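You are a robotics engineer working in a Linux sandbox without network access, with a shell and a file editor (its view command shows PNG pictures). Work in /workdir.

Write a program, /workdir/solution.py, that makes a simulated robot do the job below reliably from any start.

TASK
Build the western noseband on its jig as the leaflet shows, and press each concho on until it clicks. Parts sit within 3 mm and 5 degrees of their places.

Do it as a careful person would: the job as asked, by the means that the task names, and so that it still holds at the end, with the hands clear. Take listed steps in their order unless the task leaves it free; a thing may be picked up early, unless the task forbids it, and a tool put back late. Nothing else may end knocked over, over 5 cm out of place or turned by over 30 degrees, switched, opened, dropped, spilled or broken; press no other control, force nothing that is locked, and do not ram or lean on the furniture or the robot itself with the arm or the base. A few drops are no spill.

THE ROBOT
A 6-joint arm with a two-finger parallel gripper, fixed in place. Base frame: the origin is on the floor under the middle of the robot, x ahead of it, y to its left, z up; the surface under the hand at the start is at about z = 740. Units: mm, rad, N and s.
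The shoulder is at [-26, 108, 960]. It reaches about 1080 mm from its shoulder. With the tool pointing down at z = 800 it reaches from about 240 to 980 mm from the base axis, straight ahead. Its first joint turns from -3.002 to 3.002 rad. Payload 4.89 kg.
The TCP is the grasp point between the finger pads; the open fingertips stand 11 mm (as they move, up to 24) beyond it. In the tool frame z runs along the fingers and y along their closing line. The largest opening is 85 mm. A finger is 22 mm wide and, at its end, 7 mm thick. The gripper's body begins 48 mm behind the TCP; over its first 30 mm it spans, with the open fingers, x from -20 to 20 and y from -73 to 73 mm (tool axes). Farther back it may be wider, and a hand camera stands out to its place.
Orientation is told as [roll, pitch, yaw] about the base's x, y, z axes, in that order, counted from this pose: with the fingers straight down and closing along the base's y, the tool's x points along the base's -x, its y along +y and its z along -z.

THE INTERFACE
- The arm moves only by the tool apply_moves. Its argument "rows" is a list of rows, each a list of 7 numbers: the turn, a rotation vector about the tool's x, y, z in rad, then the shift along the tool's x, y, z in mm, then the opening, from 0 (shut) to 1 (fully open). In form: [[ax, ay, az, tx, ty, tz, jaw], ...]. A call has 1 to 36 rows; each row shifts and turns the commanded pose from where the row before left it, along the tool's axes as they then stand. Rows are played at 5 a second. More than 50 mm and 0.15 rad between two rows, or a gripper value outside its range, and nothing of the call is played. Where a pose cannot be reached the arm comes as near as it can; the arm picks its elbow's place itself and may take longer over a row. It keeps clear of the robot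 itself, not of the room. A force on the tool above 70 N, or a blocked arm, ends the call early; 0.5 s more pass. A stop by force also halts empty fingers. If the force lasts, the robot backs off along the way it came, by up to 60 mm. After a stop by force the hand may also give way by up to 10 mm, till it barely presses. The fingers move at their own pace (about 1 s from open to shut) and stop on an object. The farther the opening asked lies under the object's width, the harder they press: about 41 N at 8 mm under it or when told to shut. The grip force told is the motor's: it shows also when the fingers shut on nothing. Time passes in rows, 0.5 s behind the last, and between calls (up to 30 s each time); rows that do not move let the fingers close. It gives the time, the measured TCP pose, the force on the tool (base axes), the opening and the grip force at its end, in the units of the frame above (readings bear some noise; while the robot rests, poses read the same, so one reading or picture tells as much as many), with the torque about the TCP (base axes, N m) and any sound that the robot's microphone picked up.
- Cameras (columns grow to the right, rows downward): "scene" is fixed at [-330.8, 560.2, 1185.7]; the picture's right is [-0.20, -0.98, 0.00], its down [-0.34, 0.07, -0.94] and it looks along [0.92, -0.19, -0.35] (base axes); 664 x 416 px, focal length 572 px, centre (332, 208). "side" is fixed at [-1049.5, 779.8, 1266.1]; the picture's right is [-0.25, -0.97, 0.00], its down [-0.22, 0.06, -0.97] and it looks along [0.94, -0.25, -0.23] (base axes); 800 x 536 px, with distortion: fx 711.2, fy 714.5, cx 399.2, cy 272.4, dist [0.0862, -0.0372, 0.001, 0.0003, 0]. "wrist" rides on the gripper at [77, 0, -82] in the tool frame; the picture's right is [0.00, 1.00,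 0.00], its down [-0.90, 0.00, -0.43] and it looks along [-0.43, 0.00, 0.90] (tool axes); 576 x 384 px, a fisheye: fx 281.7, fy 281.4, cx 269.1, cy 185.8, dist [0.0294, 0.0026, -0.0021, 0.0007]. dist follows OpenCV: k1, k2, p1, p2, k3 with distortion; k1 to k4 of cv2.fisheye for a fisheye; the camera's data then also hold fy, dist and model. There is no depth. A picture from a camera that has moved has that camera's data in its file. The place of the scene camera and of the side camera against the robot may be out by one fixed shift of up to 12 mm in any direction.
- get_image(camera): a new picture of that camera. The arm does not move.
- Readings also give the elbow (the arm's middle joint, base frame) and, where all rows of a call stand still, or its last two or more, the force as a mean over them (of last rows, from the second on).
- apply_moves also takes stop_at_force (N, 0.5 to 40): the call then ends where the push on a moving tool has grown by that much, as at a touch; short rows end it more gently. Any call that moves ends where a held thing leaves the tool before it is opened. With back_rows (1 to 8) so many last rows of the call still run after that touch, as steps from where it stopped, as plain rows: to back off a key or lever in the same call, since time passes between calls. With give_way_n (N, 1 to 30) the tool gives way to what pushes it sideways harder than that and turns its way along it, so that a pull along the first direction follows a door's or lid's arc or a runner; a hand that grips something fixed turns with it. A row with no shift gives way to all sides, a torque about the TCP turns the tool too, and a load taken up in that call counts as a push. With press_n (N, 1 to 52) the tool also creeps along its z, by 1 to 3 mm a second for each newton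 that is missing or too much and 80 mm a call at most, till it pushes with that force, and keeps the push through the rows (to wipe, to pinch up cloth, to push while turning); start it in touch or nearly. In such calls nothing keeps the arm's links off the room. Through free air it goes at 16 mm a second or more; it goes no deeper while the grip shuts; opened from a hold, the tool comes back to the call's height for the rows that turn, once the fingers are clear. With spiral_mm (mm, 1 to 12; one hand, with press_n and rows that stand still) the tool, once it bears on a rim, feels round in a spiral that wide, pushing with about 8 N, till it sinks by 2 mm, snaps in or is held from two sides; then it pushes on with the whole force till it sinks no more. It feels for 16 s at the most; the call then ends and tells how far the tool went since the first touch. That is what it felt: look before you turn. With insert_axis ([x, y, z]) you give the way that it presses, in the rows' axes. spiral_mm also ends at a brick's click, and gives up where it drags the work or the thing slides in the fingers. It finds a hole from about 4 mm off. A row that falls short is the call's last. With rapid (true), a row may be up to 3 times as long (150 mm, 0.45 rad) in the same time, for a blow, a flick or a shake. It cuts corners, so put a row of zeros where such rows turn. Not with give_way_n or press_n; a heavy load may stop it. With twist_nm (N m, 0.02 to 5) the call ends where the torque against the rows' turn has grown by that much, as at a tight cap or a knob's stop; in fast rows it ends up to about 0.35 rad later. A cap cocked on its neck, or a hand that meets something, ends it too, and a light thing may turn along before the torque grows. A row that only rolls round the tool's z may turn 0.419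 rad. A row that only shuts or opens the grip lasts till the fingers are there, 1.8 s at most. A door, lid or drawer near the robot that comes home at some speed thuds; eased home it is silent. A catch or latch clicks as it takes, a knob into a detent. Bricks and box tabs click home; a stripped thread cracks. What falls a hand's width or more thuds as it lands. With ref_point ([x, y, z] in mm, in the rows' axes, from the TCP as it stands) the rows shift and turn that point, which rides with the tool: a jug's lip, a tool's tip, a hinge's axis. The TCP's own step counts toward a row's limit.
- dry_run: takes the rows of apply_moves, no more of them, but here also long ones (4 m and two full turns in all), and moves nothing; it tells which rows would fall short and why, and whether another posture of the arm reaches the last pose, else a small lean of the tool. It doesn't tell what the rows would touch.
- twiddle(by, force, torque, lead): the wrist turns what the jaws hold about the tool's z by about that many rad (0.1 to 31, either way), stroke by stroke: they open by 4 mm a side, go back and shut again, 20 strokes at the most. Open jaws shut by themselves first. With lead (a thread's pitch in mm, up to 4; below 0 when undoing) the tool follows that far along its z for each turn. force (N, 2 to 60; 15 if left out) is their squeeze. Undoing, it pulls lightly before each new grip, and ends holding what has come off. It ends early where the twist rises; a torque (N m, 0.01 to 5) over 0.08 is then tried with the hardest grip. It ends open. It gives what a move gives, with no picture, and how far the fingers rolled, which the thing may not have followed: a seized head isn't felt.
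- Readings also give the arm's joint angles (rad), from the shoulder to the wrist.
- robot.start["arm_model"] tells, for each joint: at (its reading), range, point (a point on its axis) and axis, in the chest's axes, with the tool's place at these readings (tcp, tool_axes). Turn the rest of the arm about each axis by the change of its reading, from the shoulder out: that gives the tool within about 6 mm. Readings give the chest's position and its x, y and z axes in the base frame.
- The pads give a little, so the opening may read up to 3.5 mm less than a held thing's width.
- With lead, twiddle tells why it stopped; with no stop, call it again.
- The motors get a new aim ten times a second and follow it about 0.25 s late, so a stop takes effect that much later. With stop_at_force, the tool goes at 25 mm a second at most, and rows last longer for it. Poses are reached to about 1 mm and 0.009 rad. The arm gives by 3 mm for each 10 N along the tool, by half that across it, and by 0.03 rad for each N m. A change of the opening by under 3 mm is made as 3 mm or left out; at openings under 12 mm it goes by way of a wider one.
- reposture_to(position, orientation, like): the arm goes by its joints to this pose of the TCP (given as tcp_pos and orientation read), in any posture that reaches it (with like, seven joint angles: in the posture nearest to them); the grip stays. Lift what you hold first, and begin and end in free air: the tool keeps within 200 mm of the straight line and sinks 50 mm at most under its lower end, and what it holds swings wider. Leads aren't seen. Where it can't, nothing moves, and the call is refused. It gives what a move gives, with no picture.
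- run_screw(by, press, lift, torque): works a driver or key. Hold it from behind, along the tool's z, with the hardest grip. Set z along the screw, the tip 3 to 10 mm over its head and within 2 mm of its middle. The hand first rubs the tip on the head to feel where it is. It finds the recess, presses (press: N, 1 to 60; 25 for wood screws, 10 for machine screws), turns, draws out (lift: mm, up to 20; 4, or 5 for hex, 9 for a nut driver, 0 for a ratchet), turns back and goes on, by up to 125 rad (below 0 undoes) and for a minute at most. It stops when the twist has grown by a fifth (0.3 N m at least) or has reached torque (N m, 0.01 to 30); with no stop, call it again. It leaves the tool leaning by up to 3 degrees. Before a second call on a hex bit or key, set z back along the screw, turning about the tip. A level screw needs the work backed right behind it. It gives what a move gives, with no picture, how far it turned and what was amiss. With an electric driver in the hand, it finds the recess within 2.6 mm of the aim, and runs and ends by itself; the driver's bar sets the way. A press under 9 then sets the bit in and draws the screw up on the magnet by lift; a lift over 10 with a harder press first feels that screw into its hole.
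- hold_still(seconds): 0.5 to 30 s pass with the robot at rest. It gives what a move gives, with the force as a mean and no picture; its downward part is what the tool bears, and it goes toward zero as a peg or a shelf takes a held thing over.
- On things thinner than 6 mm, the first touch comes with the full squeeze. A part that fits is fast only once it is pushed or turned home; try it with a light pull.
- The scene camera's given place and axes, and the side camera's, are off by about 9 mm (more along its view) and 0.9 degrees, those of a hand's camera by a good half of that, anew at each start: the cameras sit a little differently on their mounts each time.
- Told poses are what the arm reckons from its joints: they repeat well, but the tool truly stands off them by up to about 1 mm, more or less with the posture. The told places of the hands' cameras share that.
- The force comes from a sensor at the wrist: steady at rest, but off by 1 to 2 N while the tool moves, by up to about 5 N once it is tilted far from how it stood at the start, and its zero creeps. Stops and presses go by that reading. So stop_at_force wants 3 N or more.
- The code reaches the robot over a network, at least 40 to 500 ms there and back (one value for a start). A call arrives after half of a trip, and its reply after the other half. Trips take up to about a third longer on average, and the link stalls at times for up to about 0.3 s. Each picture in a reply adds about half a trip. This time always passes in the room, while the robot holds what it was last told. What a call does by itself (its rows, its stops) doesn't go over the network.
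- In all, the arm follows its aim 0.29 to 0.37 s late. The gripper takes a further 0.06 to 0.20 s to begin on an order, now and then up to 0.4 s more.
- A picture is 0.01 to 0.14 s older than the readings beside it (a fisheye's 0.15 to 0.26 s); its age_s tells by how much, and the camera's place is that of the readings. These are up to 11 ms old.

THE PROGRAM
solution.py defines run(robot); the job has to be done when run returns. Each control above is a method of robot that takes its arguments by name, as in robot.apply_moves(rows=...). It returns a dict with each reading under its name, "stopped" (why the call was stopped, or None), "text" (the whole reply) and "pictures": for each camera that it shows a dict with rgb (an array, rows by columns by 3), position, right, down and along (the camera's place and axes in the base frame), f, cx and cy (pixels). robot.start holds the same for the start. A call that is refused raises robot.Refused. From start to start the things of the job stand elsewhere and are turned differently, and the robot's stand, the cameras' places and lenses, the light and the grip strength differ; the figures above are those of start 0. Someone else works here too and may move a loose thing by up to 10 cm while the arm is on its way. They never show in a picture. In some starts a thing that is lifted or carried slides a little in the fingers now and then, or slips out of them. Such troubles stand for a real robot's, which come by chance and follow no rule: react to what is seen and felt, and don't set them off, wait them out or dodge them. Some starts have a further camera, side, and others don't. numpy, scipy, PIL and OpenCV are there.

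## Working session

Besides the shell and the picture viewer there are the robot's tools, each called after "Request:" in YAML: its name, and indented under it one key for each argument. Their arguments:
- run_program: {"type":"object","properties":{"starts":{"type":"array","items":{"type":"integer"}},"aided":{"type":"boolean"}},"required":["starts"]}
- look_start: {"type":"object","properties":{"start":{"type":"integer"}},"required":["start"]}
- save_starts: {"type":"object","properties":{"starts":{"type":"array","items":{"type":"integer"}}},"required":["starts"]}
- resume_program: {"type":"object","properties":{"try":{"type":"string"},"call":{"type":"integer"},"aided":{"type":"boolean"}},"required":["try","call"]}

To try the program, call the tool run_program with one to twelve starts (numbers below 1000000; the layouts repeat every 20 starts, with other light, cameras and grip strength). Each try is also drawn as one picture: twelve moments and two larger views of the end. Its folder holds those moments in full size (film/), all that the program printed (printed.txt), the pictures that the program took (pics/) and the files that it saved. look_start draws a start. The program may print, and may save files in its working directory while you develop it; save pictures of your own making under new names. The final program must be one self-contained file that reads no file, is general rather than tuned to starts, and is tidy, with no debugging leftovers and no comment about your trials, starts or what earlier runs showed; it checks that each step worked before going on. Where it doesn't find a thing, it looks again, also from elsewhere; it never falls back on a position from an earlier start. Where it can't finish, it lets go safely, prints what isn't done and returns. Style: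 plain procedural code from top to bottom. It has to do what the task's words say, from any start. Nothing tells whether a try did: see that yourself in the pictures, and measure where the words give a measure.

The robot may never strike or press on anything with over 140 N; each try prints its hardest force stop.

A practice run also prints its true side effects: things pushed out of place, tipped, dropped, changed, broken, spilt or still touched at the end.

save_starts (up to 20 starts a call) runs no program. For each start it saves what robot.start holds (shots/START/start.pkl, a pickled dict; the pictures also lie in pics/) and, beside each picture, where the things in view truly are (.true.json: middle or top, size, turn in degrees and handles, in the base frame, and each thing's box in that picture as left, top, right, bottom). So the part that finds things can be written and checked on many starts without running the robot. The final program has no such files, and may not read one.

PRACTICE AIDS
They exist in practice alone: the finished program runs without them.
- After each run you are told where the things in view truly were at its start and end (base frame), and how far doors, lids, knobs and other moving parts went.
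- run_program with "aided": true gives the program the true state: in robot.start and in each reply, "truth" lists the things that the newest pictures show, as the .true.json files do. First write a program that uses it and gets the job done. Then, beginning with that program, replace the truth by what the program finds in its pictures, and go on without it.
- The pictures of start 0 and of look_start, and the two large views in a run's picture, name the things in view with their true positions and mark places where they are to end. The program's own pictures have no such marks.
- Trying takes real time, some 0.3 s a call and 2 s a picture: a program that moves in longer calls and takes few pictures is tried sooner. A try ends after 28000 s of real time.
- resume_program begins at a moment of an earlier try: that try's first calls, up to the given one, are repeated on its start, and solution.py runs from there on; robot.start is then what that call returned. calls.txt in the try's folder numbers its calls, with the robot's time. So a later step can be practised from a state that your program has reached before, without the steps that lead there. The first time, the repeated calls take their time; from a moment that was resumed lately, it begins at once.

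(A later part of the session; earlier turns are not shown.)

```bash
cd /workdir && cat src/e_find.py
```

```text
# ---------------------------------------------------------------- finding the jig and the parts

WORK_CENTRE, WORK_REACH = (560.0, 420.0), 520.0
# The yaw, counted from straight away from the base, at which the wrist stays high when the hand lies low.
LOW_YAW = -1.8
# The share of a part's edges that has to show: more where other things look like it, less where its edges are faint.
LEAST_SUPPORT = {"black rosette": 0.55, "red rosette": 0.55, "star concho": 0.48, "silver concho": 0.48,
                 "dee clip": 0.46, "natural rosette": 0.33}
job = SimpleNamespace()


def travel(position, rot=None, opening=None, rest=2):
    """Rises clear of everything on the bench, then goes to a place."""
    if arm.position[2] < job.bench + 66:
        move(np.r_[arm.position[:2], job.bench + 70], step=20)
    move(position, rot, opening, rest=rest)


def look_at(point, yaw, height, opening=None):
    """A picture with the tool at a height over the bench, as nearly above a point as the arm reaches."""
    excess = max(0, apart(point, arm.pivot) - 930 + height / 4)
    travel(np.r_[point[:2], job.bench + height] - excess * flat(heading(point)), pointing(yaw), opening)
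    return look()


def sweep(turn=0.0):
    """Pictures of the whole work area from well above it."""
    return [look_at(np.r_[arm.pivot, 0] + radius * flat(bearing), bearing, 200)
            for radius, bearings in ((560, (72, 50, 28, 6)), (780, (8, 26, 44, 62)))
            for bearing in np.radians(bearings) + turn]


def spot_jig(pics):
    found = spot("jig", pics, np.r_[WORK_CENTRE, job.bench + JIG_HEIGHT], WORK_REACH)
    return found[0][1] if found and found[0][0] > 0.55 else None


def calibrate(rough):
    """Finds how the hand camera really sits by looking at the jig from several sides. Returns the jig's pose, or None."""
    views = []
    for turn, pitch, distance in ((0, 0, 150), (-90, 0, 130), (-90, 20, 70), (0, -20, 80), (0, 25, 70),
                                  (90, 0, 80), (90, 0, 140)):
        rot = pointing(heading(rough[0]) + np.radians(turn), np.radians(pitch))
        move(rough[0] - distance * rot[:, 2], rot, rest=2)
        pic = look()
        seen, support = fit_pose([pic], EMPTY_JIG, rough, [9, 9, 8, 0.015, 0.015, 0.04])
        if support[0] < 0.5:
            return None
        pixels, normals, shown = edges_in(pic, EMPTY_JIG, seen)
        shown &= sample(clear_view(pic), pixels[None])[0] > 0
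        views.append((pic, EMPTY_JIG[shown, 0], pixels[shown], normals[shown]))
    jig_at = lambda guess: shifted(rough, np.r_[guess[:3], 0, 0, guess[3]])

    def misses(guess):
        position, rot = jig_at(guess)
        return np.concatenate([((project(pic, position + points @ rot.T, guess[4:]) - pixels) * normals).sum(1)
                               for pic, points, pixels, normals in views])

    guess = least_squares(misses, np.r_[0, 0, 0, 0, eye.error], x_scale="jac", loss="soft_l1").x
    pics = [view[0] for view in views]
    outline_at = lambda pic, change: edges_in(pic, EMPTY_JIG, jig_at(guess + change), (guess + change)[4:])
    change, support = match_edges(pics, [clear_view(pic) for pic in pics], outline_at,
                                  [1.5, 1.5, 1.5, 0.005, 1.5, 1.5, 1.5, 0.008, 0.008, 0.008])
    note("calibration", np.std(misses(guess)), (guess + change)[4:7], support)
    if support.min() < 0.6:
        return None
    eye.error = (guess + change)[4:]
    return jig_at(guess + change)


def find_front():
    """Turns the jig's frame so that its y axis points away from the side with the label. Tells whether it could."""
    position, rot = job.jig
    rot = rot if rot[:, 1] @ flat(heading(position)) > 0 else rot @ turn_z(np.pi)
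    pic = look_at(position - 70 * rot[:, 1], yaw_of(rot) + np.pi / 2, 85)
    if not jig_is_still(pic):
        return False
    along, down = np.meshgrid(np.arange(-120, 121, 1), np.arange(-13, -6))
    level = sample(pic.rgb.mean(2), project(pic, position + np.stack([along, 0 * along - 52, down], -1) @ rot.T))
    lettering = np.abs(level[:, 3:] - level[:, :-3]).mean(0)
    contrast = lettering[abs(along[0, 3:]) < 35].mean() / lettering[abs(along[0, 3:]) > 60].mean()
    note("front", contrast)
    job.jig = position, rot if contrast > 2 else rot @ turn_z(np.pi)
    return True


def over_jig(points, margin=0.0):
    """Which points lie above or below the jig's top, widened by a margin."""
    return (abs((points - job.jig[0]) @ job.jig[1])[..., :2] < JIG_TOP[2] + margin).all(-1)


def map_areas():
    """Marks the bare ground, and where the hand may come low: away from the bench's ends and from the leaflet."""
    grid = level_grid(np.r_[WORK_CENTRE, job.bench], WORK_REACH + 100, 5.0)
    bench, ground, white, _ = plan_view(job.pics, ("bench", "ground", "white"), grid)
    distance_to = lambda mask: 5 * cv2.distanceTransform(np.uint8(~mask), cv2.DIST_L2, 5)
    hull = lambda cells: cv2.fillConvexPoly(0 * bench, cv2.convexHull(np.int32(cells)[:, ::-1]), 1) > 0
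    green = np.argwhere(cv2.blur(bench, (7, 7)) > 0.8)
    with_robot = hull(np.vstack([green, (arm.pivot - grid[0, 0, :2])[::-1] / 5]))
    patches = label(cv2.blur(white * hull(green) * ~over_jig(grid, 15), (11, 11)) > 0.3)[0]
    leaflet = np.argwhere(patches == 1 + np.bincount(patches.ravel(), minlength=2)[1:].argmax())
    free = (distance_to(hull(green)) < 20) & (distance_to(~with_robot) > 25)
    job.free_area = grid[over_jig(grid, 5) | (free & (distance_to(hull(leaflet)) > 10) if len(leaflet) else free)]
    job.bare_area = grid[cv2.blur(np.maximum(ground, over_jig(grid, 15)), (5, 5)) * ~over_jig(grid) > 0.9]


def lies_in(area, position):
    return np.linalg.norm((area - position)[:, :2], axis=1).min() < 5


def was_bare(position):
    """Whether no part lay at a place at first, so that only a fallen one can lie there."""
    return lies_in(job.bare_area, position) and not is_emptied(position)


def is_emptied(position):
    return any(apart(position, place) < 18 for place in job.emptied)


def without_jig(pics):
    """Copies of pictures in which the jig's top counts as ground, so that a grey part beside it stands out."""
    outline = np.linspace(JIG_TOP, np.roll(JIG_TOP, 1, 0), 6).reshape(-1, 2) * [1.01, 1.03]
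    copies = []
    for pic in pics:
        corners = project(pic, job.jig[0] + outline @ job.jig[1][:, :2].T).round().astype(np.int32)
        top = cv2.fillConvexPoly(0 * clear_view(pic), cv2.convexHull(corners), 1) > 0
        colours = {colour: np.where(top, colour == "ground", colour_map(pic, colour)) for colour in ("ground", "grey", "white")}
        copies.append(SimpleNamespace(**dict(vars(pic), colours=colours)))
    return copies


def survey():
    """Looks over the bench, calibrates the camera and finds the jig."""
    for turn in (0.0, 0.1, -0.1, 0.0):
        job.pics, job.leads = sweep(turn), {}
        balance_white(job.pics, np.r_[WORK_CENTRE, job.bench])
        rough = spot_jig(job.pics)
        job.jig = rough and calibrate(rough)
        if job.jig:
            job.bench = job.jig[0][2] - JIG_HEIGHT
            if find_front():
                map_areas()
                return
    raise Trouble("the jig was not found")


def jig_is_still(pic):
    """Tells whether the jig shows where it is known to stand, and follows it if it has only been nudged."""
    jig, support = fit_pose([pic], PARTS["jig"].edges, job.jig, [1.5, 1.5, 0, 0, 0, 0.008])
    shift, turn = relative(jig, job.jig)
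    note("jig", shift, np.degrees(yaw_of(turn)), support)
    if support[0] < 0.55 or abs(shift[0]) > 2.6 or abs(shift[1]) + 112 * abs(yaw_of(turn)) > 2.0:
        return False
    job.jig = compose(job.jig, (0.25 * shift, turn_z(0.25 * yaw_of(turn))))
    return True


def find_jig_again():
    for turn in (None, 0.0, 0.1):
        across = nearest_yaw(yaw_of(job.jig[1]) + np.pi / 2, np.pi, heading(job.jig[0]))
        pics = sweep(turn) if turn is not None else [look_at(job.jig[0] + shift * flat(across), across, 200, FULL_OPEN)
                                                     for shift in (-50, 50)]
        rough = spot_jig(pics)
        if rough:
            rough = rough[0], turn_z(nearest_yaw(yaw_of(rough[1]), np.pi, yaw_of(job.jig[1])))
            pics = [look_at(rough[0] + shift * rough[1][:, 0], across, 130) for shift in (-70, 70)]
            jig, support = fit_pose(pics, PARTS["jig"].edges, rough, [4, 4, 0, 0, 0, 0.04])
            note("jig again", jig[0], np.degrees(yaw_of(jig[1])), support)
            if support.min() > 0.55:
                job.jig = jig
                return
    raise Trouble("the jig was moved and not found again")


def seat_of(step):
    outward = np.pi if step.name == "dee clip" and step.along < 0 else 0
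    return compose(job.jig, (np.array([step.along, 0.0, step.height]), turn_z(outward)))


def is_built_in(name, position, within):
    """Whether what shows at a place is a small part of like colour that sits on the jig, away from the seat being filled."""
    alike = [step for step in job.done if PARTS[step.name].colour == PARTS[name].colour and "strap" not in step.name]
    rings = [compose(seat_of(step), (DEE_MIDDLE, np.eye(3)))[0] for step in alike if step.name == "dee clip"]
    return (any(apart(seat_of(step)[0], position) < within for step in alike if step.along != job.step.along)
            or any(apart(ring, position) < 17 for ring in rings))


def candidates(name, pics, centre, reach, on_ground, fallen):
    """The loose parts of a kind that seem to show in pictures taken from well above, as (score, rough pose).

    For a part that may have fallen, what shows on ground that was bare at first is likelier than an empty stand.
    """
    shape = PARTS[name]
    centre = np.r_[centre[:2], job.bench + (BOARD if name == "post" else STAND) + shape.height]
    masked = without_jig(pics) if shape.colour == "grey" else pics
    found = spot(name, masked, centre, reach)
    if shape.colour != "wood":
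        found += [hit for pic in masked if shape.across is None for hit in spot(name, [pic], centre, reach)]
        found += [hit for surround in ("other", "anything") if not on_ground
                  for hit in spot(name, pics, centre + 8 * UP, reach, surround)]
        found = [(score * (1.7 if fallen and was_bare(pose[0]) else 1), pose) for score, pose in found]
    kept = []
    for score, pose in sorted(found, key=lambda hit: -hit[0]):
        is_new = all(apart(pose[0], other[0]) > shape.size + 8 for _, other in kept)
        if is_new and lies_in(job.free_area, pose[0]) and not is_built_in(name, pose[0], 9 if job.strictness == 1 else 0):
            kept.append((score, pose))
    note("candidates", name, [(round(float(s), 2), *p[0][:2].astype(int).tolist()) for s, p in kept[:9]])
    return [hit for hit in kept[:12] if hit[0] > 0.45 * min(1, kept[0][0])]


def guesses(name, pics, rough, surround="other"):
    """Poses from which to start fitting a part that should lie level near a rough pose."""
    shape = PARTS[name]
    poses, top = [rough], rough[0] + shape.height * UP
    for _ in range(2):
        hits = [hit for pic in pics for hit in spot(name, [pic], top, 22, surround)[:1]]
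        if len(hits) < len(pics):
            break
        top = triangulate(pics, [pose[0] + shape.height * UP for _, pose in hits])
        poses[1:] = [(top - shape.height * UP, max(hits, key=lambda hit: hit[0])[1][1] if shape.across else rough[1])]
    return poses


def best_fit(name, pics, starts):
    """The pose that suits the pictures best, and how well it does in the poorer of them."""
    shape = PARTS[name]
    turn = 0.06 if shape.across else shape.period / 6
    twists = np.arange(3) * shape.period / 3 if shape.period and not shape.across else [0]
    fits = []
    for position, rot in starts:
        for lean in (0.0, min(0.12, 8 / shape.size)) if abs(rot[2, 2]) > 0.999 else (0.12,):
            for twist in twists:
                pose, support = fit_pose(pics, edges_of(name), (position, rot @ turn_z(twist)), [2, 2, 2, lean, lean, turn], rot)
                resting = lean == 0 or (name == "post" and abs(lean_of(pose[1]) - POST_LYING) < 0.1)
                fits.append((support.mean() + 0.08 * resting, support.min(), pose))
    _, support, pose = max(fits, key=lambda fit: fit[0])
    return pose, support


def fit_any_way(name, pics, rough):
    """The best pose of a part near a rough pose, and its support. If it does not lie level, other ways are tried."""
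    shape = PARTS[name]
    masked = without_jig(pics) if shape.colour == "grey" and not over_jig(rough[0], -8) else pics
    if name == "post":
        return best_fit(name, pics, [rough] + spot_tumbled(name, pics, rough))
    pose, support = best_fit(name, pics, guesses(name, masked, rough))
    if support < 0.5:
        pose, support = best_fit(name, pics, guesses(name, pics, pose, "anything") + guesses(name, pics, rough, "anything"))
    if support < 0.5 and "concho" in name:
        return best_fit(name, pics, [pose] + spot_tumbled(name, masked, rough))
    unsure = support < 0.55 or ("strap" in name and lean_of(pose[1]) > 0.03)
    if unsure and max(colour_share(pic, name, pose) for pic in pics) > 0.3:
        top = guesses(name, masked, pose)[-1][0] + shape.height * UP
        rots = [turn_z(twist_of(pose[1])) @ Rotation.from_rotvec(lean * flat(axis) / [1, max(1, shape.size / 45), 1]).as_matrix()
                for lean, count in ((0.25, 6), (0.55, 8), (0.85, 10)) for axis in np.arange(count) * 2 * np.pi / count]
        return best_fit(name, pics, [pose] + [(top - shape.height * rot[:, 2], rot) for rot in rots])
    return pose, support


def strictness_for(name, pose):
    """A poorer sight will do where only a fallen part can lie, most of all for a concho whose faces mirror the ground."""
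    if not (job.upset and was_bare(pose[0])):
        return job.strictness
    if "concho" in name and abs(pose[1][2, 2]) < 0.3:
        return 0.5
    return 0.72 if PARTS[name].colour in ("grey", "black") else job.strictness


def on_stand(name, pose):
    """Whether a part still rests on its stand, so that its height is known."""
    return (name != "post" and not job.upset and lean_of(pose[1]) < 0.04 and not over_jig(pose[0], 20)
            and abs(pose[0][2] - job.bench - STAND) < 3 + PARTS[name].size / 50)


def locate(name, pics, rough):
    """The pose of a part that shows near a rough pose in two pictures, or None."""
    pose, support = fit_any_way(name, pics, rough)
    colour = max(colour_share(pic, name, pose) for pic in pics)
    note("examine", name, pose and (pose[0], round(np.degrees(twist_of(pose[1])), 1), round(np.degrees(lean_of(pose[1])), 1)), support, colour)
    strictness = strictness_for(name, pose)
    if support < strictness * LEAST_SUPPORT.get(name, 0.42) or colour < 0.4 * strictness or is_built_in(name, pose[0], 5):
        return None
    body = body_of(name, pose)
    if (body[:, 2] < job.bench - 4 + (JIG_HEIGHT - 2) * over_jig(body, -3)).any():
        return None
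    if name == "post":
        lookalike = guesses("brass concho", pics, (pose[0] + 6 * pose[1][:, 2] - 4 * UP, np.eye(3)))
        if best_fit("brass concho", pics, lookalike)[1] > max(support, 0.52):
            return None
    if on_stand(name, pose):
        level = np.r_[pose[0][:2], job.bench + STAND], turn_z(twist_of(pose[1]))
        pose = fit_pose(pics, edges_of(name), level, [1, 1, 0, 0, 0, 0.01])[0]
    return pose


def beside(yaw, position):
    """A yaw that gives a second view of a place, on the side that is easier for the wrist."""
    return yaw + np.radians(75) * (1 if wrap(heading(position) - yaw) > 0 else -1)


def examine(name, rough, yaws):
    """Looks at a part closely along two yaws. Returns its pose, or None if it is not there."""
    shape = PARTS[name]
    height, opening = (130, FULL_OPEN) if shape.size > 100 else (72, max(50, shape.width + 30))
    return locate(name, [look_at(rough[0] - 35 * (name == "post") * flat(yaw), yaw, height, opening) for yaw in yaws], rough)


def leads_round(name, point):
    """Rough poses of a kind of part in new pictures of the surroundings of a point, the likeliest first."""
    pics = [look_at(point + shift * flat(heading(point)), heading(point), 190, FULL_OPEN) for shift in (-20, 60)]
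    found = candidates(name, pics, point, 170, on_ground=not over_jig(point, 170), fallen=job.upset)
    found.sort(key=lambda hit: apart(hit[1][0], point) / 250 - hit[0])
    return [pose for _, pose in found[:5]]


def leads_all_over(name, on_ground, fallen):
    """Rough poses of a kind of part in the newest pictures of the whole work area."""
    found = [pose for _, pose in candidates(name, job.pics, WORK_CENTRE, WORK_REACH, on_ground, fallen)]
    return sorted(found, key=lambda pose: (is_emptied(pose[0]), -heading(pose[0]) * (name == "post")))


def leads(name, near):
    """Rough poses worth a close look: those round a place or known from before, then from new looks all over."""
    if near is not None:
        yield from leads_round(name, near)
    if name not in job.leads:
        job.leads[name] = leads_all_over(name, on_ground=True, fallen=False)
    known = job.leads[name]
    known.sort(key=lambda rough: is_emptied(rough[0]))
    for rank in range(len(known)):
        rough = known.pop(0)
        yield rough
        if rank == 0:
            yield from leads_round(name, rough[0])
    for turn in (0.0, 0.1, -0.1):
        move(opening=FULL_OPEN)
        job.pics, job.leads, job.strictness, job.upset = sweep(turn), {}, 0.8 if turn else 1.0, True
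        yield from leads_all_over(name, on_ground=not turn, fallen=True)


def find(step, near=None):
    """The pose of a loose part for a step."""
    for rough in leads(step.name, near):
        yaw = grip_yaw(step, rough)
        pose = examine(step.name, rough, (beside(yaw, rough[0]), yaw))
        if pose:
            if on_stand(step.name, pose) or not lies_in(job.bare_area, pose[0]):
                job.emptied.append(pose[0])
            return pose
    raise Trouble(f"no {step.name} was found")


def clear_spot():
    """A place on a board or the bench where a part can be set down with the hand lying low beside it."""
    bearings = heading(job.jig[0]) + np.array([-0.3, 0.0, 0.3, 0.6])
    pics = [look_at(np.r_[arm.pivot, 0] + 620 * flat(bearing), bearing, 200, FULL_OPEN) for bearing in bearings]
    grid = level_grid(np.r_[job.jig[0][:2], job.bench + BOARD / 2], 500, 4.0)
    bench, wood, _ = plan_view(pics, ("bench", "wood"), grid) > 0.5
    for score, pose in spot("natural rosette", pics, np.r_[job.jig[0][:2], job.bench + STAND + 3], 500):
        wood &= (score < 0.55) | (np.linalg.norm(grid - pose[0], axis=-1) > 35)
    room = lambda mask: 4 * cv2.distanceTransform(cv2.medianBlur(mask.astype(np.uint8), 3), cv2.DIST_L2, 5)
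    east, north = np.moveaxis(grid[..., :2] - arm.pivot, -1, 0)
    back = np.arctan2(north, east) + LOW_YAW
    cells = (grid[..., :2] - grid[0, 0, :2]) / 4
    under_hand = [sample(room(bench | wood), cells + far / 4 * np.dstack([np.cos(back), np.sin(back)])) for far in (60, 100, 140, 180)]
    score = np.minimum(np.maximum(room(bench), room(wood)), np.min(under_hand, 0) + 10 + 15 * wood)
    score[abs(np.hypot(east, north) - 600) > 90] = 0
    index = np.unravel_index(score.argmax(), score.shape)
    note("clear spot", grid[index], score[index], wood[index])
    job.bare_area = np.vstack([job.bare_area, *level_grid(grid[index], 25, 5.0)])
    return np.r_[grid[index][:2], job.bench + BOARD * wood[index]]
```

```bash
cd /workdir && cat src/b_shapes.py src/d_vision.py; cat ed.py devhead.py xdrop.py
```

```text
# ---------------------------------------------------------------- shapes of the parts

def circle(radius, x=0.0, lobes=0, depth=0.0):
    angle = np.linspace(0, 2 * np.pi, 360, endpoint=False)
    radii = radius - depth * (1 - np.abs(np.cos(lobes * (angle - np.pi / 2) / 2)))
    return np.stack([x + radii * np.cos(angle), radii * np.sin(angle)], 1)


def box(x0, x1, half_width):
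    return np.array([[x0, -half_width], [x1, -half_width], [x1, half_width], [x0, half_width]], float)


def star(rays, tip, valley):
    angle = np.pi / 2 + np.arange(2 * rays) * np.pi / rays
    return np.tile([tip, valley], rays)[:, None] * np.stack([np.cos(angle), np.sin(angle)], 1)


def strap(inset):
    half_width = CubicSpline([0, 30, 60, 90, 110, 119], [37.1, 35.2, 29.7, 22.1, 16.8, 15.1], bc_type="clamped")
    x = np.linspace(0, 119, 35)
    corner = np.linspace(np.pi / 2, 0, 8)
    quarter = np.vstack([np.stack([x, half_width(x) - inset * np.hypot(1, half_width(x, 1))], 1),
                         [124.5, 7.1] + (8 - inset) * np.stack([np.cos(corner), np.sin(corner)], 1)])
    half = np.vstack([quarter[::-1], quarter[1:] * [-1, 1]])
    return np.vstack([half, -half])


def rim(outline, z, face=1, wall=1, step=1.5):
    """Points along a closed outline: place, tangent and the normals of the two faces that meet there."""
    closed = np.vstack([outline, outline[:1]])
    length = np.r_[0, np.cumsum(np.linalg.norm(np.diff(closed, axis=0), axis=1))]
    marks = np.linspace(0, length[-1], max(16, int(length[-1] / step)), endpoint=False) + step / 2
    at = lambda s: np.stack([np.interp(s % length[-1], length, closed[:, k]) for k in (0, 1)] + [z + 0 * s], 1)
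    tangent = at(marks + 0.3) - at(marks - 0.3)
    tangent /= np.linalg.norm(tangent, axis=1, keepdims=True)
    return np.stack([at(marks), tangent, 0 * tangent + face * UP, wall * np.cross(tangent, UP)], 1)


def leather(outline, step):
    """Only the silhouette of a piece of leather shows, as its top and its cut edge have one colour."""
    top, bottom = rim(outline, 3, step=step), rim(outline, 0, face=-1, step=step)
    top[:, 2] = top[:, 3] = 0.35 * UP - top[:, 3]
    return [top, bottom]


def marks(z, *outlines, step=1.0):
    return [rim(outline, z, wall=0, step=step) for outline in outlines]


def part(colour, outline, height, edges, width, period, across=np.pi / 2, grip_x=0.0):
    """period: turn after which it looks the same; across, width, grip_x: the line along which it is gripped."""
    return SimpleNamespace(colour=colour, outline=outline, size=np.linalg.norm(outline, axis=1).max(), height=height,
                           edges=np.vstack(edges), width=width, period=period, across=across, grip_x=grip_x)


def strap_part(colour, inset, stitches=()):
    holes = [circle(3, x) for x in POCKETS]
    edges = leather(strap(inset), 2) + marks(3, *holes) + marks(3, *map(strap, stitches), step=4)
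    return part(colour, strap(inset), 3, edges, 74.2 - 2 * inset, np.pi)


def rosette(colour, radius):
    outline = circle(radius, lobes=18, depth=radius / 10.5)
    edges = leather(outline, 0.8) + marks(3, circle(3), step=0.6)
    return part(colour, outline, 3, edges, 2 * radius, np.pi / 9, across=None)


def concho(colour, radius, face, pattern, period):
    edges = [rim(circle(radius), 5.5), rim(circle(radius), 0, face=-1), rim(circle(2.6), 0, face=-1, wall=0, step=0.3)]
    edges += marks(8, circle(face), pattern, step=0.8)
    return part(colour, circle(radius), 8, edges, 2 * radius, period, across=None)


RHOMBUS = np.array([[34.9, 0], [0, 28.7], [-34.9, 0], [0, -28.7]])
DEE_BLOCK = box(-13.5, 22.5, 11.5)
DEE_RING = np.vstack([[[21, -14.3]], circle(14.3, 28)[np.r_[270:360:10, 0:91:10]], [[21, 14.3]]])
DEE_GAP = np.vstack([[[23, -11.3]], circle(11.3, 28)[np.r_[270:360:10, 0:91:10]], [[23, 11.3]]])
DEE_BOW = np.vstack([DEE_RING, DEE_GAP[::-1]])
DEE_MIDDLE = np.array([30.0, 0.0, 0.0])
JIG_TOP = box(-143.3, 143.3, 50.3)
JIG_MARGIN = np.vstack([JIG_TOP, JIG_TOP[:1], strap(-2), strap(-2)[:1]])
PARTS = {
    "jig": part("white", JIG_MARGIN, 0, marks(0, JIG_TOP, step=2), 104, np.pi),
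    "post": part("brass", circle(8), 3, [rim(circle(8), 3.2, step=0.8), rim(circle(8), 0.6, face=-1, step=0.8)],
                 5, 0, across=None),
    "black strap": strap_part("black", 0),
    "tan strap": strap_part("tan", 1.5, stitches=(4.4, 5.8)),
    "diamond": part("teal", RHOMBUS, 3, leather(RHOMBUS, 1) + marks(3, circle(3), step=0.6), 44.3, np.pi,
                    across=np.arctan2(34.9, 28.7)),
    "black rosette": rosette("black", 21),
    "red rosette": rosette("red", 17),
    "natural rosette": rosette("wood", 20),
    "dee clip": part("grey", np.vstack([DEE_BLOCK[:2], DEE_BOW, DEE_BLOCK[2:]]), 6,
                     [rim(box(-13.1, 22.1, 11.1), 6, step=1), rim(DEE_BLOCK, 0, face=-1, step=1)]
                     + marks(6, circle(3), step=0.6) + marks(3, DEE_BOW),
                     23, 2 * np.pi, grip_x=2.0),
    "star concho": concho("grey", 15.7, 13.1, star(5, 12.9, 5.4), 2 * np.pi / 5),
    "silver concho": concho("grey", 12.2, 9.7, star(12, 9.5, 6.7), np.pi / 6),
    "brass concho": concho("brass", 9.3, 6.9, circle(4.7), 0),
}
EMPTY_JIG = np.vstack(marks(0, JIG_TOP, step=4) + marks(0, *[circle(8.25, x) for x in POCKETS], step=2))


def lathe(*profile):
    return np.vstack([np.c_[circle(radius)[::20], np.full(18, z)] for radius, z in profile])


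FLANGE, SHANK = lathe((8, 0), (8, 3)), lathe((2.5, 3), (2.5, 17), (1.2, 20))


def solids_of(name):
    """The convex pieces of a post or a concho, and the height of its middle."""
    radius = PARTS[name].size
    return ((FLANGE, SHANK), 6) if name == "post" else ([lathe((radius, 0), (radius, 5.5), (radius - 2.5, 8))], 4)


def body_of(name, pose):
    """Points on the edges of a part at a pose."""
    return pose[0] + (np.vstack([FLANGE, SHANK]) if name == "post" else PARTS[name].edges[:, 0]) @ pose[1].T


def post_edges(viewpoint):
    """The flange's rims and the shank's silhouette, as seen from a point in the post's frame."""
    sight = (viewpoint - 10 * UP) / np.linalg.norm(viewpoint - 10 * UP)
    side = np.cross(UP, sight) / (np.hypot(*sight[:2]) + 1e-9)
    top = np.cross(sight, side)
    shank = [[way * 2.4 * side + z * UP, UP, sight, sight] for z in np.arange(3.5, 18, 0.6) for way in (1, -1)]
    tip = [[19 * UP + 1.6 * (np.cos(a) * side + np.sin(a) * top), np.cos(a) * top - np.sin(a) * side, sight, sight]
           for a in np.linspace(0.2, np.pi - 0.2, 10)]
    return np.vstack([PARTS["post"].edges, shank, tip])


def edges_of(name):
    return post_edges if name == "post" else PARTS[name].edges


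# ---------------------------------------------------------------- the hand camera

# Log ratios of red and of blue to green, after white balance.
SWATCHES = [("bench", -0.22, -0.09), ("bench", -0.32, -0.10), ("wood", 0.13, -0.25), ("wood", 0.19, -0.38),
            ("wood", 0.24, -0.28), ("wood", 0.32, -0.38), ("tan", 0.65, -0.56), ("tan", 0.50, -0.40),
            ("red", 1.10, -0.10), ("red", 0.55, -0.03), ("teal", -0.90, 0.03), ("grey", -0.01, 0.03),
            ("grey", 0.08, 0.0), ("brass", 0.19, -0.66), ("brass", 0.30, -1.10), ("brass", 0.02, -0.45)]

MOUNT = np.array([77.0, 0.0, -82.0]), Rotation.from_euler("zy", [90, -25.5], degrees=True).as_matrix()
eye = SimpleNamespace()


def finger_reach(opening):
    """How far the fingertips stand beyond the TCP."""
    return np.sqrt(57.15 ** 2 - (opening / 2 - 6) ** 2) - 33.15


def read_picture(data, opening, load=()):
    axes = Rotation.from_matrix(np.stack([data["right"], data["down"], data["along"]], 1)).as_matrix()
    rgb = data["rgb"].astype(np.float32)
    soft = cv2.GaussianBlur(rgb, (0, 0), 0.8)
    red, green, blue = cv2.split(soft)
    contrast = cv2.merge([soft.mean(2), 1.5 * (red - green), blue - green])
    pic = SimpleNamespace(told=(np.array(data["position"], float), axes), opening=opening, load=load, rgb=soft, colours=None,
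                          contrast=contrast / (0.5 + cv2.GaussianBlur(soft.mean(2), (0, 0), 6)[..., None] / 200),
                          focal=np.array([data["f"], data.get("fy", data["f"])]),
                          centre=np.array([data["cx"], data["cy"]]), dist=np.array(data["dist"], float))
    return pic


def camera_pose(pic, error=None):
    error = eye.error if error is None else error
    position, axes = pic.told
    return position + axes @ error[:3], axes @ Rotation.from_rotvec(error[3:]).as_matrix()


def tool_pose(pic):
    rot = pic.told[1] @ MOUNT[1].T
    return pic.told[0] - rot @ MOUNT[0], rot


def project(pic, points, error=None):
    position, axes = camera_pose(pic, error)
    local = (points - position) @ axes
    radius = np.hypot(local[..., 0], local[..., 1]) + 1e-9
    angle = np.arctan2(radius, local[..., 2])
    bent = angle * np.polyval([*pic.dist[::-1], 1], np.minimum(angle, 1.4) ** 2)
    return pic.centre + pic.focal * local[..., :2] * (bent / radius)[..., None]


def clear_view(pic, past_load=True):
    """Mask of the pixels that the hand, and what it holds, leave free."""
    mask = np.zeros(pic.rgb.shape[:2], np.uint8)
    cv2.circle(mask, tuple(pic.centre.astype(int).tolist()), int(1.05 * pic.focal[0]), 1, -1)
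    position, rot = tool_pose(pic)
    tip, pad = finger_reach(pic.opening), pic.opening / 2
    finger = [(12.5, pad - 0.7, pad + 9, tip + 0.7), (12.5, pad - 0.7, pad + 18, tip - 38)]
    knuckle = [(20, pad + 1, pad + 40, tip - 33), (20, 2, 75, -56), (38, 0, 75, -66)]
    hand = [position + np.array([[sx * x, sy * y, z] for x, *ys, z in solid for y in ys for sx in (1, -1)]) @ rot.T
            for solid in (finger, knuckle) for sy in (1, -1)]
    for points in hand + [position + load @ rot.T for load in pic.load if past_load]:
        points = np.vstack([points, (points[:, None] + points[None]).reshape(-1, 3) / 2])
        cv2.fillConvexPoly(mask, cv2.convexHull(project(pic, points).round().astype(np.int32)), 0)
    mask[:2] = mask[-2:] = mask[:, :2] = mask[:, -2:] = 0
    return mask


def chroma(rgb):
    logs = np.log(rgb + 3)
    return logs[..., [0, 2]] - logs[..., 1:2], logs.mean(-1)


def balance_white(pics, centre):
    """The bench, the largest green area round centre, tells the colour cast of the light."""
    grid = level_grid(centre, 330, 6.0)
    rgb = np.vstack([sample(pic.rgb, project(pic, grid))[steepness(pic, grid) > 0.6] for pic in pics])
    ratios = chroma(rgb[rgb[:, 1] > 40])[0]
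    green = np.median(ratios[ratios[:, 0] <= np.percentile(ratios[:, 0], 25)], 0)
    for _ in range(4):
        green = np.median(ratios[np.linalg.norm(ratios - green, axis=1) < 0.08], 0)
    eye.cast = green - SWATCHES[0][1:]


def colour_map(pic, colour):
    """Which pixels of a picture show a colour."""
    if pic.colours is None:
        ratios, level = chroma(pic.rgb)
        nearest = np.argmin([((ratios - eye.cast - swatch[1:]) ** 2).sum(-1) for swatch in SWATCHES], 0)
        masks = {name: np.isin(nearest, [k for k, swatch in enumerate(SWATCHES) if swatch[0] == name])
                 for name in {swatch[0] for swatch in SWATCHES}}
        glare = masks["grey"] & (pic.rgb[..., 0] > 215) & (ratios[..., 1] < min(eye.cast[1], 0) / 2 - 0.11)
        masks["wood"], masks["grey"] = masks["wood"] | glare, masks["grey"] & ~glare
        free = clear_view(pic) > 0
        level -= np.median(np.r_[level[masks["bench"] & free] + 0.75, level[masks["wood"] & free] + 0.4, 5.0])
        pic.colours = dict(masks, white=masks["grey"] & (level > -0.55), black=masks["grey"] & (level < -0.95),
                           ground=masks["bench"] | masks["wood"])
    return pic.colours[colour].astype(np.float32)


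def sample(image, pixels):
    return cv2.remap(image, pixels.astype(np.float32), None, cv2.INTER_LINEAR)


def steepness(pic, grid):
    """The sine of the angle at which a picture looks down on each spot, or zero where it does not show it."""
    sight = camera_pose(pic)[0] - grid
    return sight[..., 2] / np.linalg.norm(sight, axis=-1) * sample(clear_view(pic), project(pic, grid))


def plan_view(pics, colours, grid):
    """Maps of colours on a level grid, each spot from the picture that sees it most steeply, and of what was seen."""
    best, maps = np.full(grid.shape[:2], 0.45), np.zeros((len(colours) + 1, *grid.shape[:2]), np.float32)
    for pic in pics:
        pixels, steep = project(pic, grid), steepness(pic, grid)
        layers = [sample(colour_map(pic, colour), pixels) for colour in colours] + [np.ones_like(maps[0])]
        maps, best = np.where(steep > best, layers, maps), np.maximum(best, steep)
    return maps


def peaks(scores, grid, centre, reach, gap):
    """Indices of the best spots within reach of centre, at least a gap apart, the best first."""
    scores = np.where(np.abs(grid - centre).max(-1) > reach, 0, scores)
    found = []
    while scores.max() > 0.25 and len(found) < 16:
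        found.append(np.unravel_index(scores.argmax(), scores.shape))
        scores[np.linalg.norm(grid - grid[found[-1]], axis=-1) < gap] = 0
    return found


def stencil(outline, yaw, pitch, half):
    """The corners of a turned outline in a small picture of it, in sixteenths of a cell."""
    return (16 * (half + outline @ turn_z(yaw)[:2, :2].T / pitch)).astype(np.int32)


def share_under(image, kernel):
    return cv2.filter2D(image, -1, (kernel / abs(kernel).sum()).astype(np.float32), borderType=cv2.BORDER_CONSTANT)


def colour_fit(shape, pics, grid, bodies, surround):
    """How well each turn of a part's body shows in its own colour, with something else all round it."""
    own, ground, seen = plan_view(pics, (shape.colour, "ground"), grid)
    outer, scores = ground if surround == "ground" else seen - own, []
    for body in bodies:
        hull = cv2.fillConvexPoly(0 * body, cv2.convexHull(cv2.findNonZero(body)), 255)
        gap = cv2.distanceTransform(255 - hull, cv2.DIST_L2, 5)
        inside, around = (share_under(image, kernel) / np.maximum(share_under(seen, kernel), 0.8)
                          for image, kernel in ((own, body), (outer, (gap > 1.5) & (gap < 4.5))))
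        scores.append(inside * around)
    return scores


def edge_fit(shape, pics, grid, bodies):
    """How well each turn of a part's body shows by the run of its edges, whatever it lies on."""
    def grain(image):
        down, right = np.gradient(image, axis=(0, 1))
        return ((right + 1j * down) ** 2).sum(-1)

    rims = [grain(cv2.GaussianBlur(body / 255, (0, 0), 0.7)[..., None]) for body in bodies]
    scores = np.zeros((len(bodies), *grid.shape[:2]))
    for pic in pics:
        pixels = project(pic, grid)
        edge = grain(sample(pic.contrast, pixels)) * (steepness(pic, grid) > 0.6)
        edge, own = edge / (abs(edge) + 4), sample(colour_map(pic, shape.colour), pixels)
        for score, body, rim in zip(scores, bodies, rims):
            fit = fftconvolve(edge, rim[::-1, ::-1].conj() / abs(rim).sum(), "same").real
            np.maximum(score, fit * share_under(own, body), out=score)
    return scores


def spot(name, pics, centre, reach, surround="ground"):
    """Rough poses of a kind of part with its top at the height of centre, as (score, pose), the best first.

    surround tells what it lies on: "ground" (the bench or a board), any "other" colour, or "anything" at all.
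    """
    shape = PARTS[name]
    by_edge = surround == "anything" or shape.colour == "wood"
    pitch = max(1.5, shape.size / 35) if by_edge else max(1.0, shape.size / 35, min(reach / 200, shape.size / 6))
    grid, half = level_grid(centre, reach + shape.size, pitch), int(shape.size / pitch) + 7
    yaws = [0.0] if shape.across is None else np.arange(0, shape.period, max(7 / shape.size, 0.06))
    outline = circle(0.96 * shape.size) if by_edge and "rosette" in name else shape.outline
    bodies = [cv2.fillPoly(np.zeros((2 * half + 1,) * 2, np.uint8), [stencil(outline, yaw, pitch, half)], 255, shift=4)
              for yaw in yaws]
    scores = edge_fit(shape, pics, grid, bodies) if by_edge else colour_fit(shape, pics, grid, bodies, surround)
    best, which = np.max(scores, 0), np.argmax(scores, 0)
    return [(best[index], (grid[index] - shape.height * UP, turn_z(yaws[which[index]])))
            for index in peaks(best, grid, centre, reach, shape.size + 8)]


def triangulate(pics, points):
    """Where the lines of sight meet that run from each picture's camera through its point."""
    normal, pull = np.zeros((3, 3)), np.zeros(3)
    for pic, point in zip(pics, points):
        sight = point - camera_pose(pic)[0]
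        across = np.eye(3) - np.outer(sight, sight) / (sight @ sight)
        normal, pull = normal + across, pull + across @ point
    return np.linalg.solve(normal, pull)


def spot_tumbled(name, pics, near):
    """Rough poses of a post or a concho near a pose, whether it stands, leans or lies, the best first."""
    solids, middle = solids_of(name)
    centre = near[0] + middle * near[1][:, 2]
    grid = np.vstack([level_grid(centre + z * UP, 17, 1.0) for z in range(-16, 26)])
    leans = ((0, 1), (0.4, 6), (0.75, 12)) + (((1.3, 14), (1.9, 18)) if name == "post" else ((np.pi / 2, 18),))
    rots = [tilted(lean, toward) for lean, count in leans for toward in np.arange(count) * 2 * np.pi / count]
    scores = np.zeros((len(rots), *grid.shape[:2]))
    for pic in pics:
        focus = project(pic, centre)
        crop = lambda image: cv2.getRectSubPix(image, (281, 281), tuple(focus.tolist()))
        shine = np.maximum(colour_map(pic, PARTS[name].colour), 0.5 * colour_map(pic, "white"))
        shine, pixels = crop(shine * clear_view(pic)), project(pic, grid) - focus + 140
        for score, rot in zip(scores, rots):
            body = np.zeros((91, 91), np.uint8)
            for solid in solids:
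                corners = project(pic, centre + (solid - middle * UP) @ rot.T) - focus + 45
                cv2.fillConvexPoly(body, cv2.convexHull((16 * corners).astype(np.int32)), 1, shift=4)
            ring = cv2.dilate(body, np.ones((11, 11))) - body
            score += sample(cv2.filter2D(shine, -1, body / body.sum() - ring / ring.sum()), pixels)
    scores = scores.reshape(len(rots), -1)
    sides = [np.eye(3)] if name == "post" else [np.eye(3), tilted(np.pi, 0)]
    return [(grid.reshape(-1, 3)[scores[k].argmax()] - middle * (rots[k] @ side)[:, 2], rots[k] @ side)
            for k in dict.fromkeys([*np.argsort(-scores.max(1))[:3], 0]) if k == 0 or scores[k].max() > 0.25 * len(pics)
            for side in sides]


def colour_share(pic, name, pose):
    """How much of a part's top face, where it would be seen, has the part's colour."""
    shape = PARTS[name]
    points = np.vstack([np.c_[shape.outline * scale, np.full(len(shape.outline), shape.height)] for scale in (0.5, 0.8)])
    points = np.vstack([points, SHANK * [0.3, 0.3, 0.8]]) if name == "post" else points
    pixels = project(pic, pose[0] + points @ pose[1].T)[None]
    shown = sample(clear_view(pic, False), pixels)
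    return (shown * sample(colour_map(pic, shape.colour), pixels)).sum() / max(shown.sum(), 1)


def edges_in(pic, edges, pose, error=None):
    """Where a model's edges fall in a picture: pixels, normals there, and which edges face the camera."""
    position, rot = pose
    viewpoint = (camera_pose(pic, error)[0] - position) @ rot
    if callable(edges):
        edges = edges(viewpoint)
    sight = viewpoint - edges[:, 0]
    sight /= np.linalg.norm(sight, axis=1, keepdims=True)
    facing = np.maximum((sight * edges[:, 2]).sum(1), (sight * edges[:, 3]).sum(1)) > 0.15
    pixels, ahead = project(pic, position + np.stack([edges[:, 0], edges[:, 0] + 0.1 * edges[:, 1]]) @ rot.T, error)
    along = (ahead - pixels) / (np.linalg.norm(ahead - pixels, axis=1, keepdims=True) + 1e-9)
    return pixels, along[:, ::-1] * [1, -1], facing


def edge_candidates(pic, pixels, normals, span):
    """The strongest colour edges across each model point: their offsets in pixels and strengths from 0 to 1."""
    offsets = np.arange(-span, span + 0.1, 0.5)
    at = (pixels[:, None] + normals[:, None] * offsets[:, None]).astype(np.float32)
    profile = cv2.remap(pic.contrast, at, None, cv2.INTER_CUBIC, borderMode=cv2.BORDER_REPLICATE)
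    slope = np.linalg.norm(profile[:, 2:] - profile[:, :-2], axis=-1)
    left, middle, right = slope[:, :-2], slope[:, 1:-1], slope[:, 2:]
    crests = np.where((middle > left) & (middle >= right), middle, 0)
    places = offsets[2:-2] + 0.25 * (right - left) / np.maximum(2 * middle - left - right, 1e-6)
    order = np.argsort(-crests, 1)[:, :5]
    crests = np.take_along_axis(crests, order, 1)
    return np.take_along_axis(places, order, 1), crests ** 2 / (crests ** 2 + 5.0 ** 2)


def match_edges(pics, masks, outline_at, spread):
    """Finds the parameters, within about their spread of zero, that lay a model's edges on those in the pictures.

    outline_at(pic, parameters) gives what edges_in gives. Returns the parameters and, for each
    picture, the share of the model's edges that were found.
    """
    free = np.diag(spread)[:, np.asarray(spread) > 0]
    state = np.zeros(free.shape[1])
    for wide in (True, False, False):
        slopes, places, strengths, owner = [], [], [], []
        for k, (pic, mask) in enumerate(zip(pics, masks)):
            pixels, normals, shown = outline_at(pic, free @ state)
            shown &= map_coordinates(mask, pixels.T[::-1], order=0) > 0
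            if not shown.any():
                continue
            moved = [outline_at(pic, free @ (state + step))[0] - pixels for step in 0.01 * np.eye(len(state))]
            slopes.append(np.einsum("kij,ij->ik", moved, normals)[shown] / 0.01)
            span = np.clip(2.2 * np.linalg.norm(slopes[-1], axis=1).max(), 5, 40) if wide else 4
            place, strength = edge_candidates(pic, pixels[shown], normals[shown], span)
            places.append(place), strengths.append(strength), owner.append(np.full(len(place), k))
        if not slopes:
            return free @ state, np.zeros(len(pics))
        slopes, places, strengths, owner = map(np.concatenate, (slopes, places, strengths, owner))

        def agree(trials, blur):
            misses = places - (trials @ slopes.T)[..., None]
            weights = strengths * np.exp(-0.5 * (misses / blur) ** 2)
            pick = weights.argmax(-1)[..., None]
            return np.take_along_axis(weights, pick, -1)[..., 0], np.take_along_axis(misses, pick, -1)[..., 0]

        trials, blurs = np.zeros((1, len(state))), [1.0, 0.8, 0.7]
        if wide:
            coarse = max(1.5, 0.4 * np.linalg.norm(slopes, axis=1).mean())
            trials = np.vstack([trials, 0.8 * np.random.default_rng(0).normal(size=(300, len(state)))])
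            trials = trials[np.r_[0, np.argsort(-agree(trials, coarse)[0].sum(1))[:15]]]
            blurs = np.geomspace(coarse, 0.8, 10)
        for blur in blurs:
            weights, misses = agree(trials, blur)
            normal = np.einsum("ti,ij,ik->tjk", weights, slopes, slopes, optimize=True) + 4 * np.eye(len(state))
            pull = (weights * misses) @ slopes - 4 * (state + trials)
            trials = trials + np.linalg.solve(normal, pull[..., None])[..., 0]
        weights = agree(trials, 0.8)[0]
        best = (weights.sum(1) - 2 * ((state + trials) ** 2).sum(1)).argmax()
        state = state + trials[best]
    return free @ state, np.array([weights[best][owner == k].sum() / max(30, (owner == k).sum()) for k in range(len(pics))])


def shifted(pose, change, axes=np.eye(3)):
    return pose[0] + axes @ change[:3], Rotation.from_rotvec(axes @ change[3:6]).as_matrix() @ pose[1]


def fit_pose(pics, edges, pose, spread, axes=np.eye(3), past_load=True):
    """Refines a pose; spread tells how far it may be off along and about the given axes."""
    outline_at = lambda pic, change: edges_in(pic, edges, shifted(pose, change, axes))
    change, support = match_edges(pics, [clear_view(pic, past_load) for pic in pics], outline_at, spread)
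    return shifted(pose, change, axes), support


def sub(p,a,b,cnt=1):
    p='/workdir/src/'+p; s=open(p).read(); assert s.count(a)>=1,(p,a); open(p,'w').write(s.replace(a,b) if cnt==0 else s.replace(a,b,cnt))
def cut(p,a,b,new):
    p='/workdir/src/'+p; s=open(p).read(); i=s.index(a); j=s.index(b,i) if b else len(s); open(p,'w').write(s[:i]+new+s[j:])

# ======== dev only
import pickle, time
np.set_printoptions(linewidth=250, suppress=True, precision=2)
_log = open("notes.txt", "w"); _pics = []; _calls = [0]
def note(*a):
    s = " ".join(f"{x:.2f}" if isinstance(x, (float, np.floating)) else str(x) for x in a)
    _log.write(f"[{_calls[0]}] {s}\n"); _log.flush()
_STD = ('t','tcp_pos','orientation','force','wrist_torque','gripper_width','grasp_force','joint angles','elbow','chest position','chest axes',"joints allow a turn about the tool's z of",'mean force')
def brief(r=None):
    r = r or arm.reading
    return f"{np.array(r['tcp_pos']) + arm.bias} o{r['orientation']} F{r['force']} w{r['gripper_width']}/{r['grasp_force']}"
class Spy:
    def __init__(self, robot): self._r = robot; self.start = robot.start; self.Refused = robot.Refused
    def __getattr__(self, name):
        def f(**kw):
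            r = getattr(self._r, name)(**kw); _calls[0] += 1
            if name == "get_image":
                c = dict(r["pictures"][kw["camera"]]); c["rgb"] = cv2.imencode(".png", c["rgb"])[1]
                _pics.append((_calls[0], c, {k: v for k, v in arm.reading.items() if k != "pictures"}))
            elif name != "dry_run":
                ex = [l for l in r["text"].split("\n") if l.split(":")[0] not in _STD]
                if ex: note("   !", brief(r), [e[:170] for e in ex])
            return r
        return f
def dump():
    pickle.dump((_pics, vars(eye)), open("log.pkl", "wb"))
    pickle.dump(_states, open("states.pkl", "wb"))
_states = {}
def mark():
    _states[_calls[0]] = pickle.dumps((vars(eye), {k: (len(v) if k == "done" else v) for k, v in vars(job).items() if k not in ("pics", "step", "first_pics", "homes")}, {k: v for k, v in vars(arm).items() if k not in ("robot", "reading")}))
def restore(robot, run, call):
    wake(robot); _calls[0] = call
    e, j, a = pickle.loads(pickle.load(open(f"/workdir/runs/{run}/states.pkl", "rb"))[call])
    vars(eye).update(e); vars(job).update(j); vars(arm).update(a); job.done = STEPS[:job.done]; job.homes = {}

# dev: lets parts go at random points of the carry
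_rng = np.random.default_rng()
_carry, _dropped = carry, set()
def carry(position, rot):
    if not arm.load or job.step in _dropped or apart(position, seat_of(job.step)[0]) > 75:
        return _carry(position, rot)
    _dropped.add(job.step)
    if _rng.random() > 0.6:
        return _carry(position, rot)
    move(np.r_[arm.position[:2], max(position[2], arm.position[2])], step=15)
    rows = rows_to(position, rot, 22) + 4 * [[0.0] * 7]
    k = int(_rng.integers(0, len(rows) - 3)) if _rng.random() < 0.6 else len(rows) - 4 - int(_rng.integers(0, 6))
    rows = [list(r) for r in rows[:max(k, 0) + 3]]
    for r in rows[max(k, 0):]: r[6] = min(1, (arm.reading["gripper_width"] + 12) / 85)
    for f in range(0, len(rows), 36): arm.reading = arm.robot.apply_moves(rows=rows[f:f + 36])
    arm.position, arm.rot = measured(); arm.opening = min(85, arm.reading["gripper_width"])
    arm.load, arm.lost = [], arm.position
    note("DROP", job.step.name, arm.position, relative((arm.position, np.eye(3)), job.jig)[0])
    raise Mishap("dropped on purpose")
_run = run
def run(robot):
    global print
    print = lambda *a: (note("PRINT", *a), __import__("builtins").print(*a) if "purpose" not in a[0] and "missed" not in a[0] and "way" not in a[0] else 0)
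    try: _run(Spy(robot))
    finally: dump()
```

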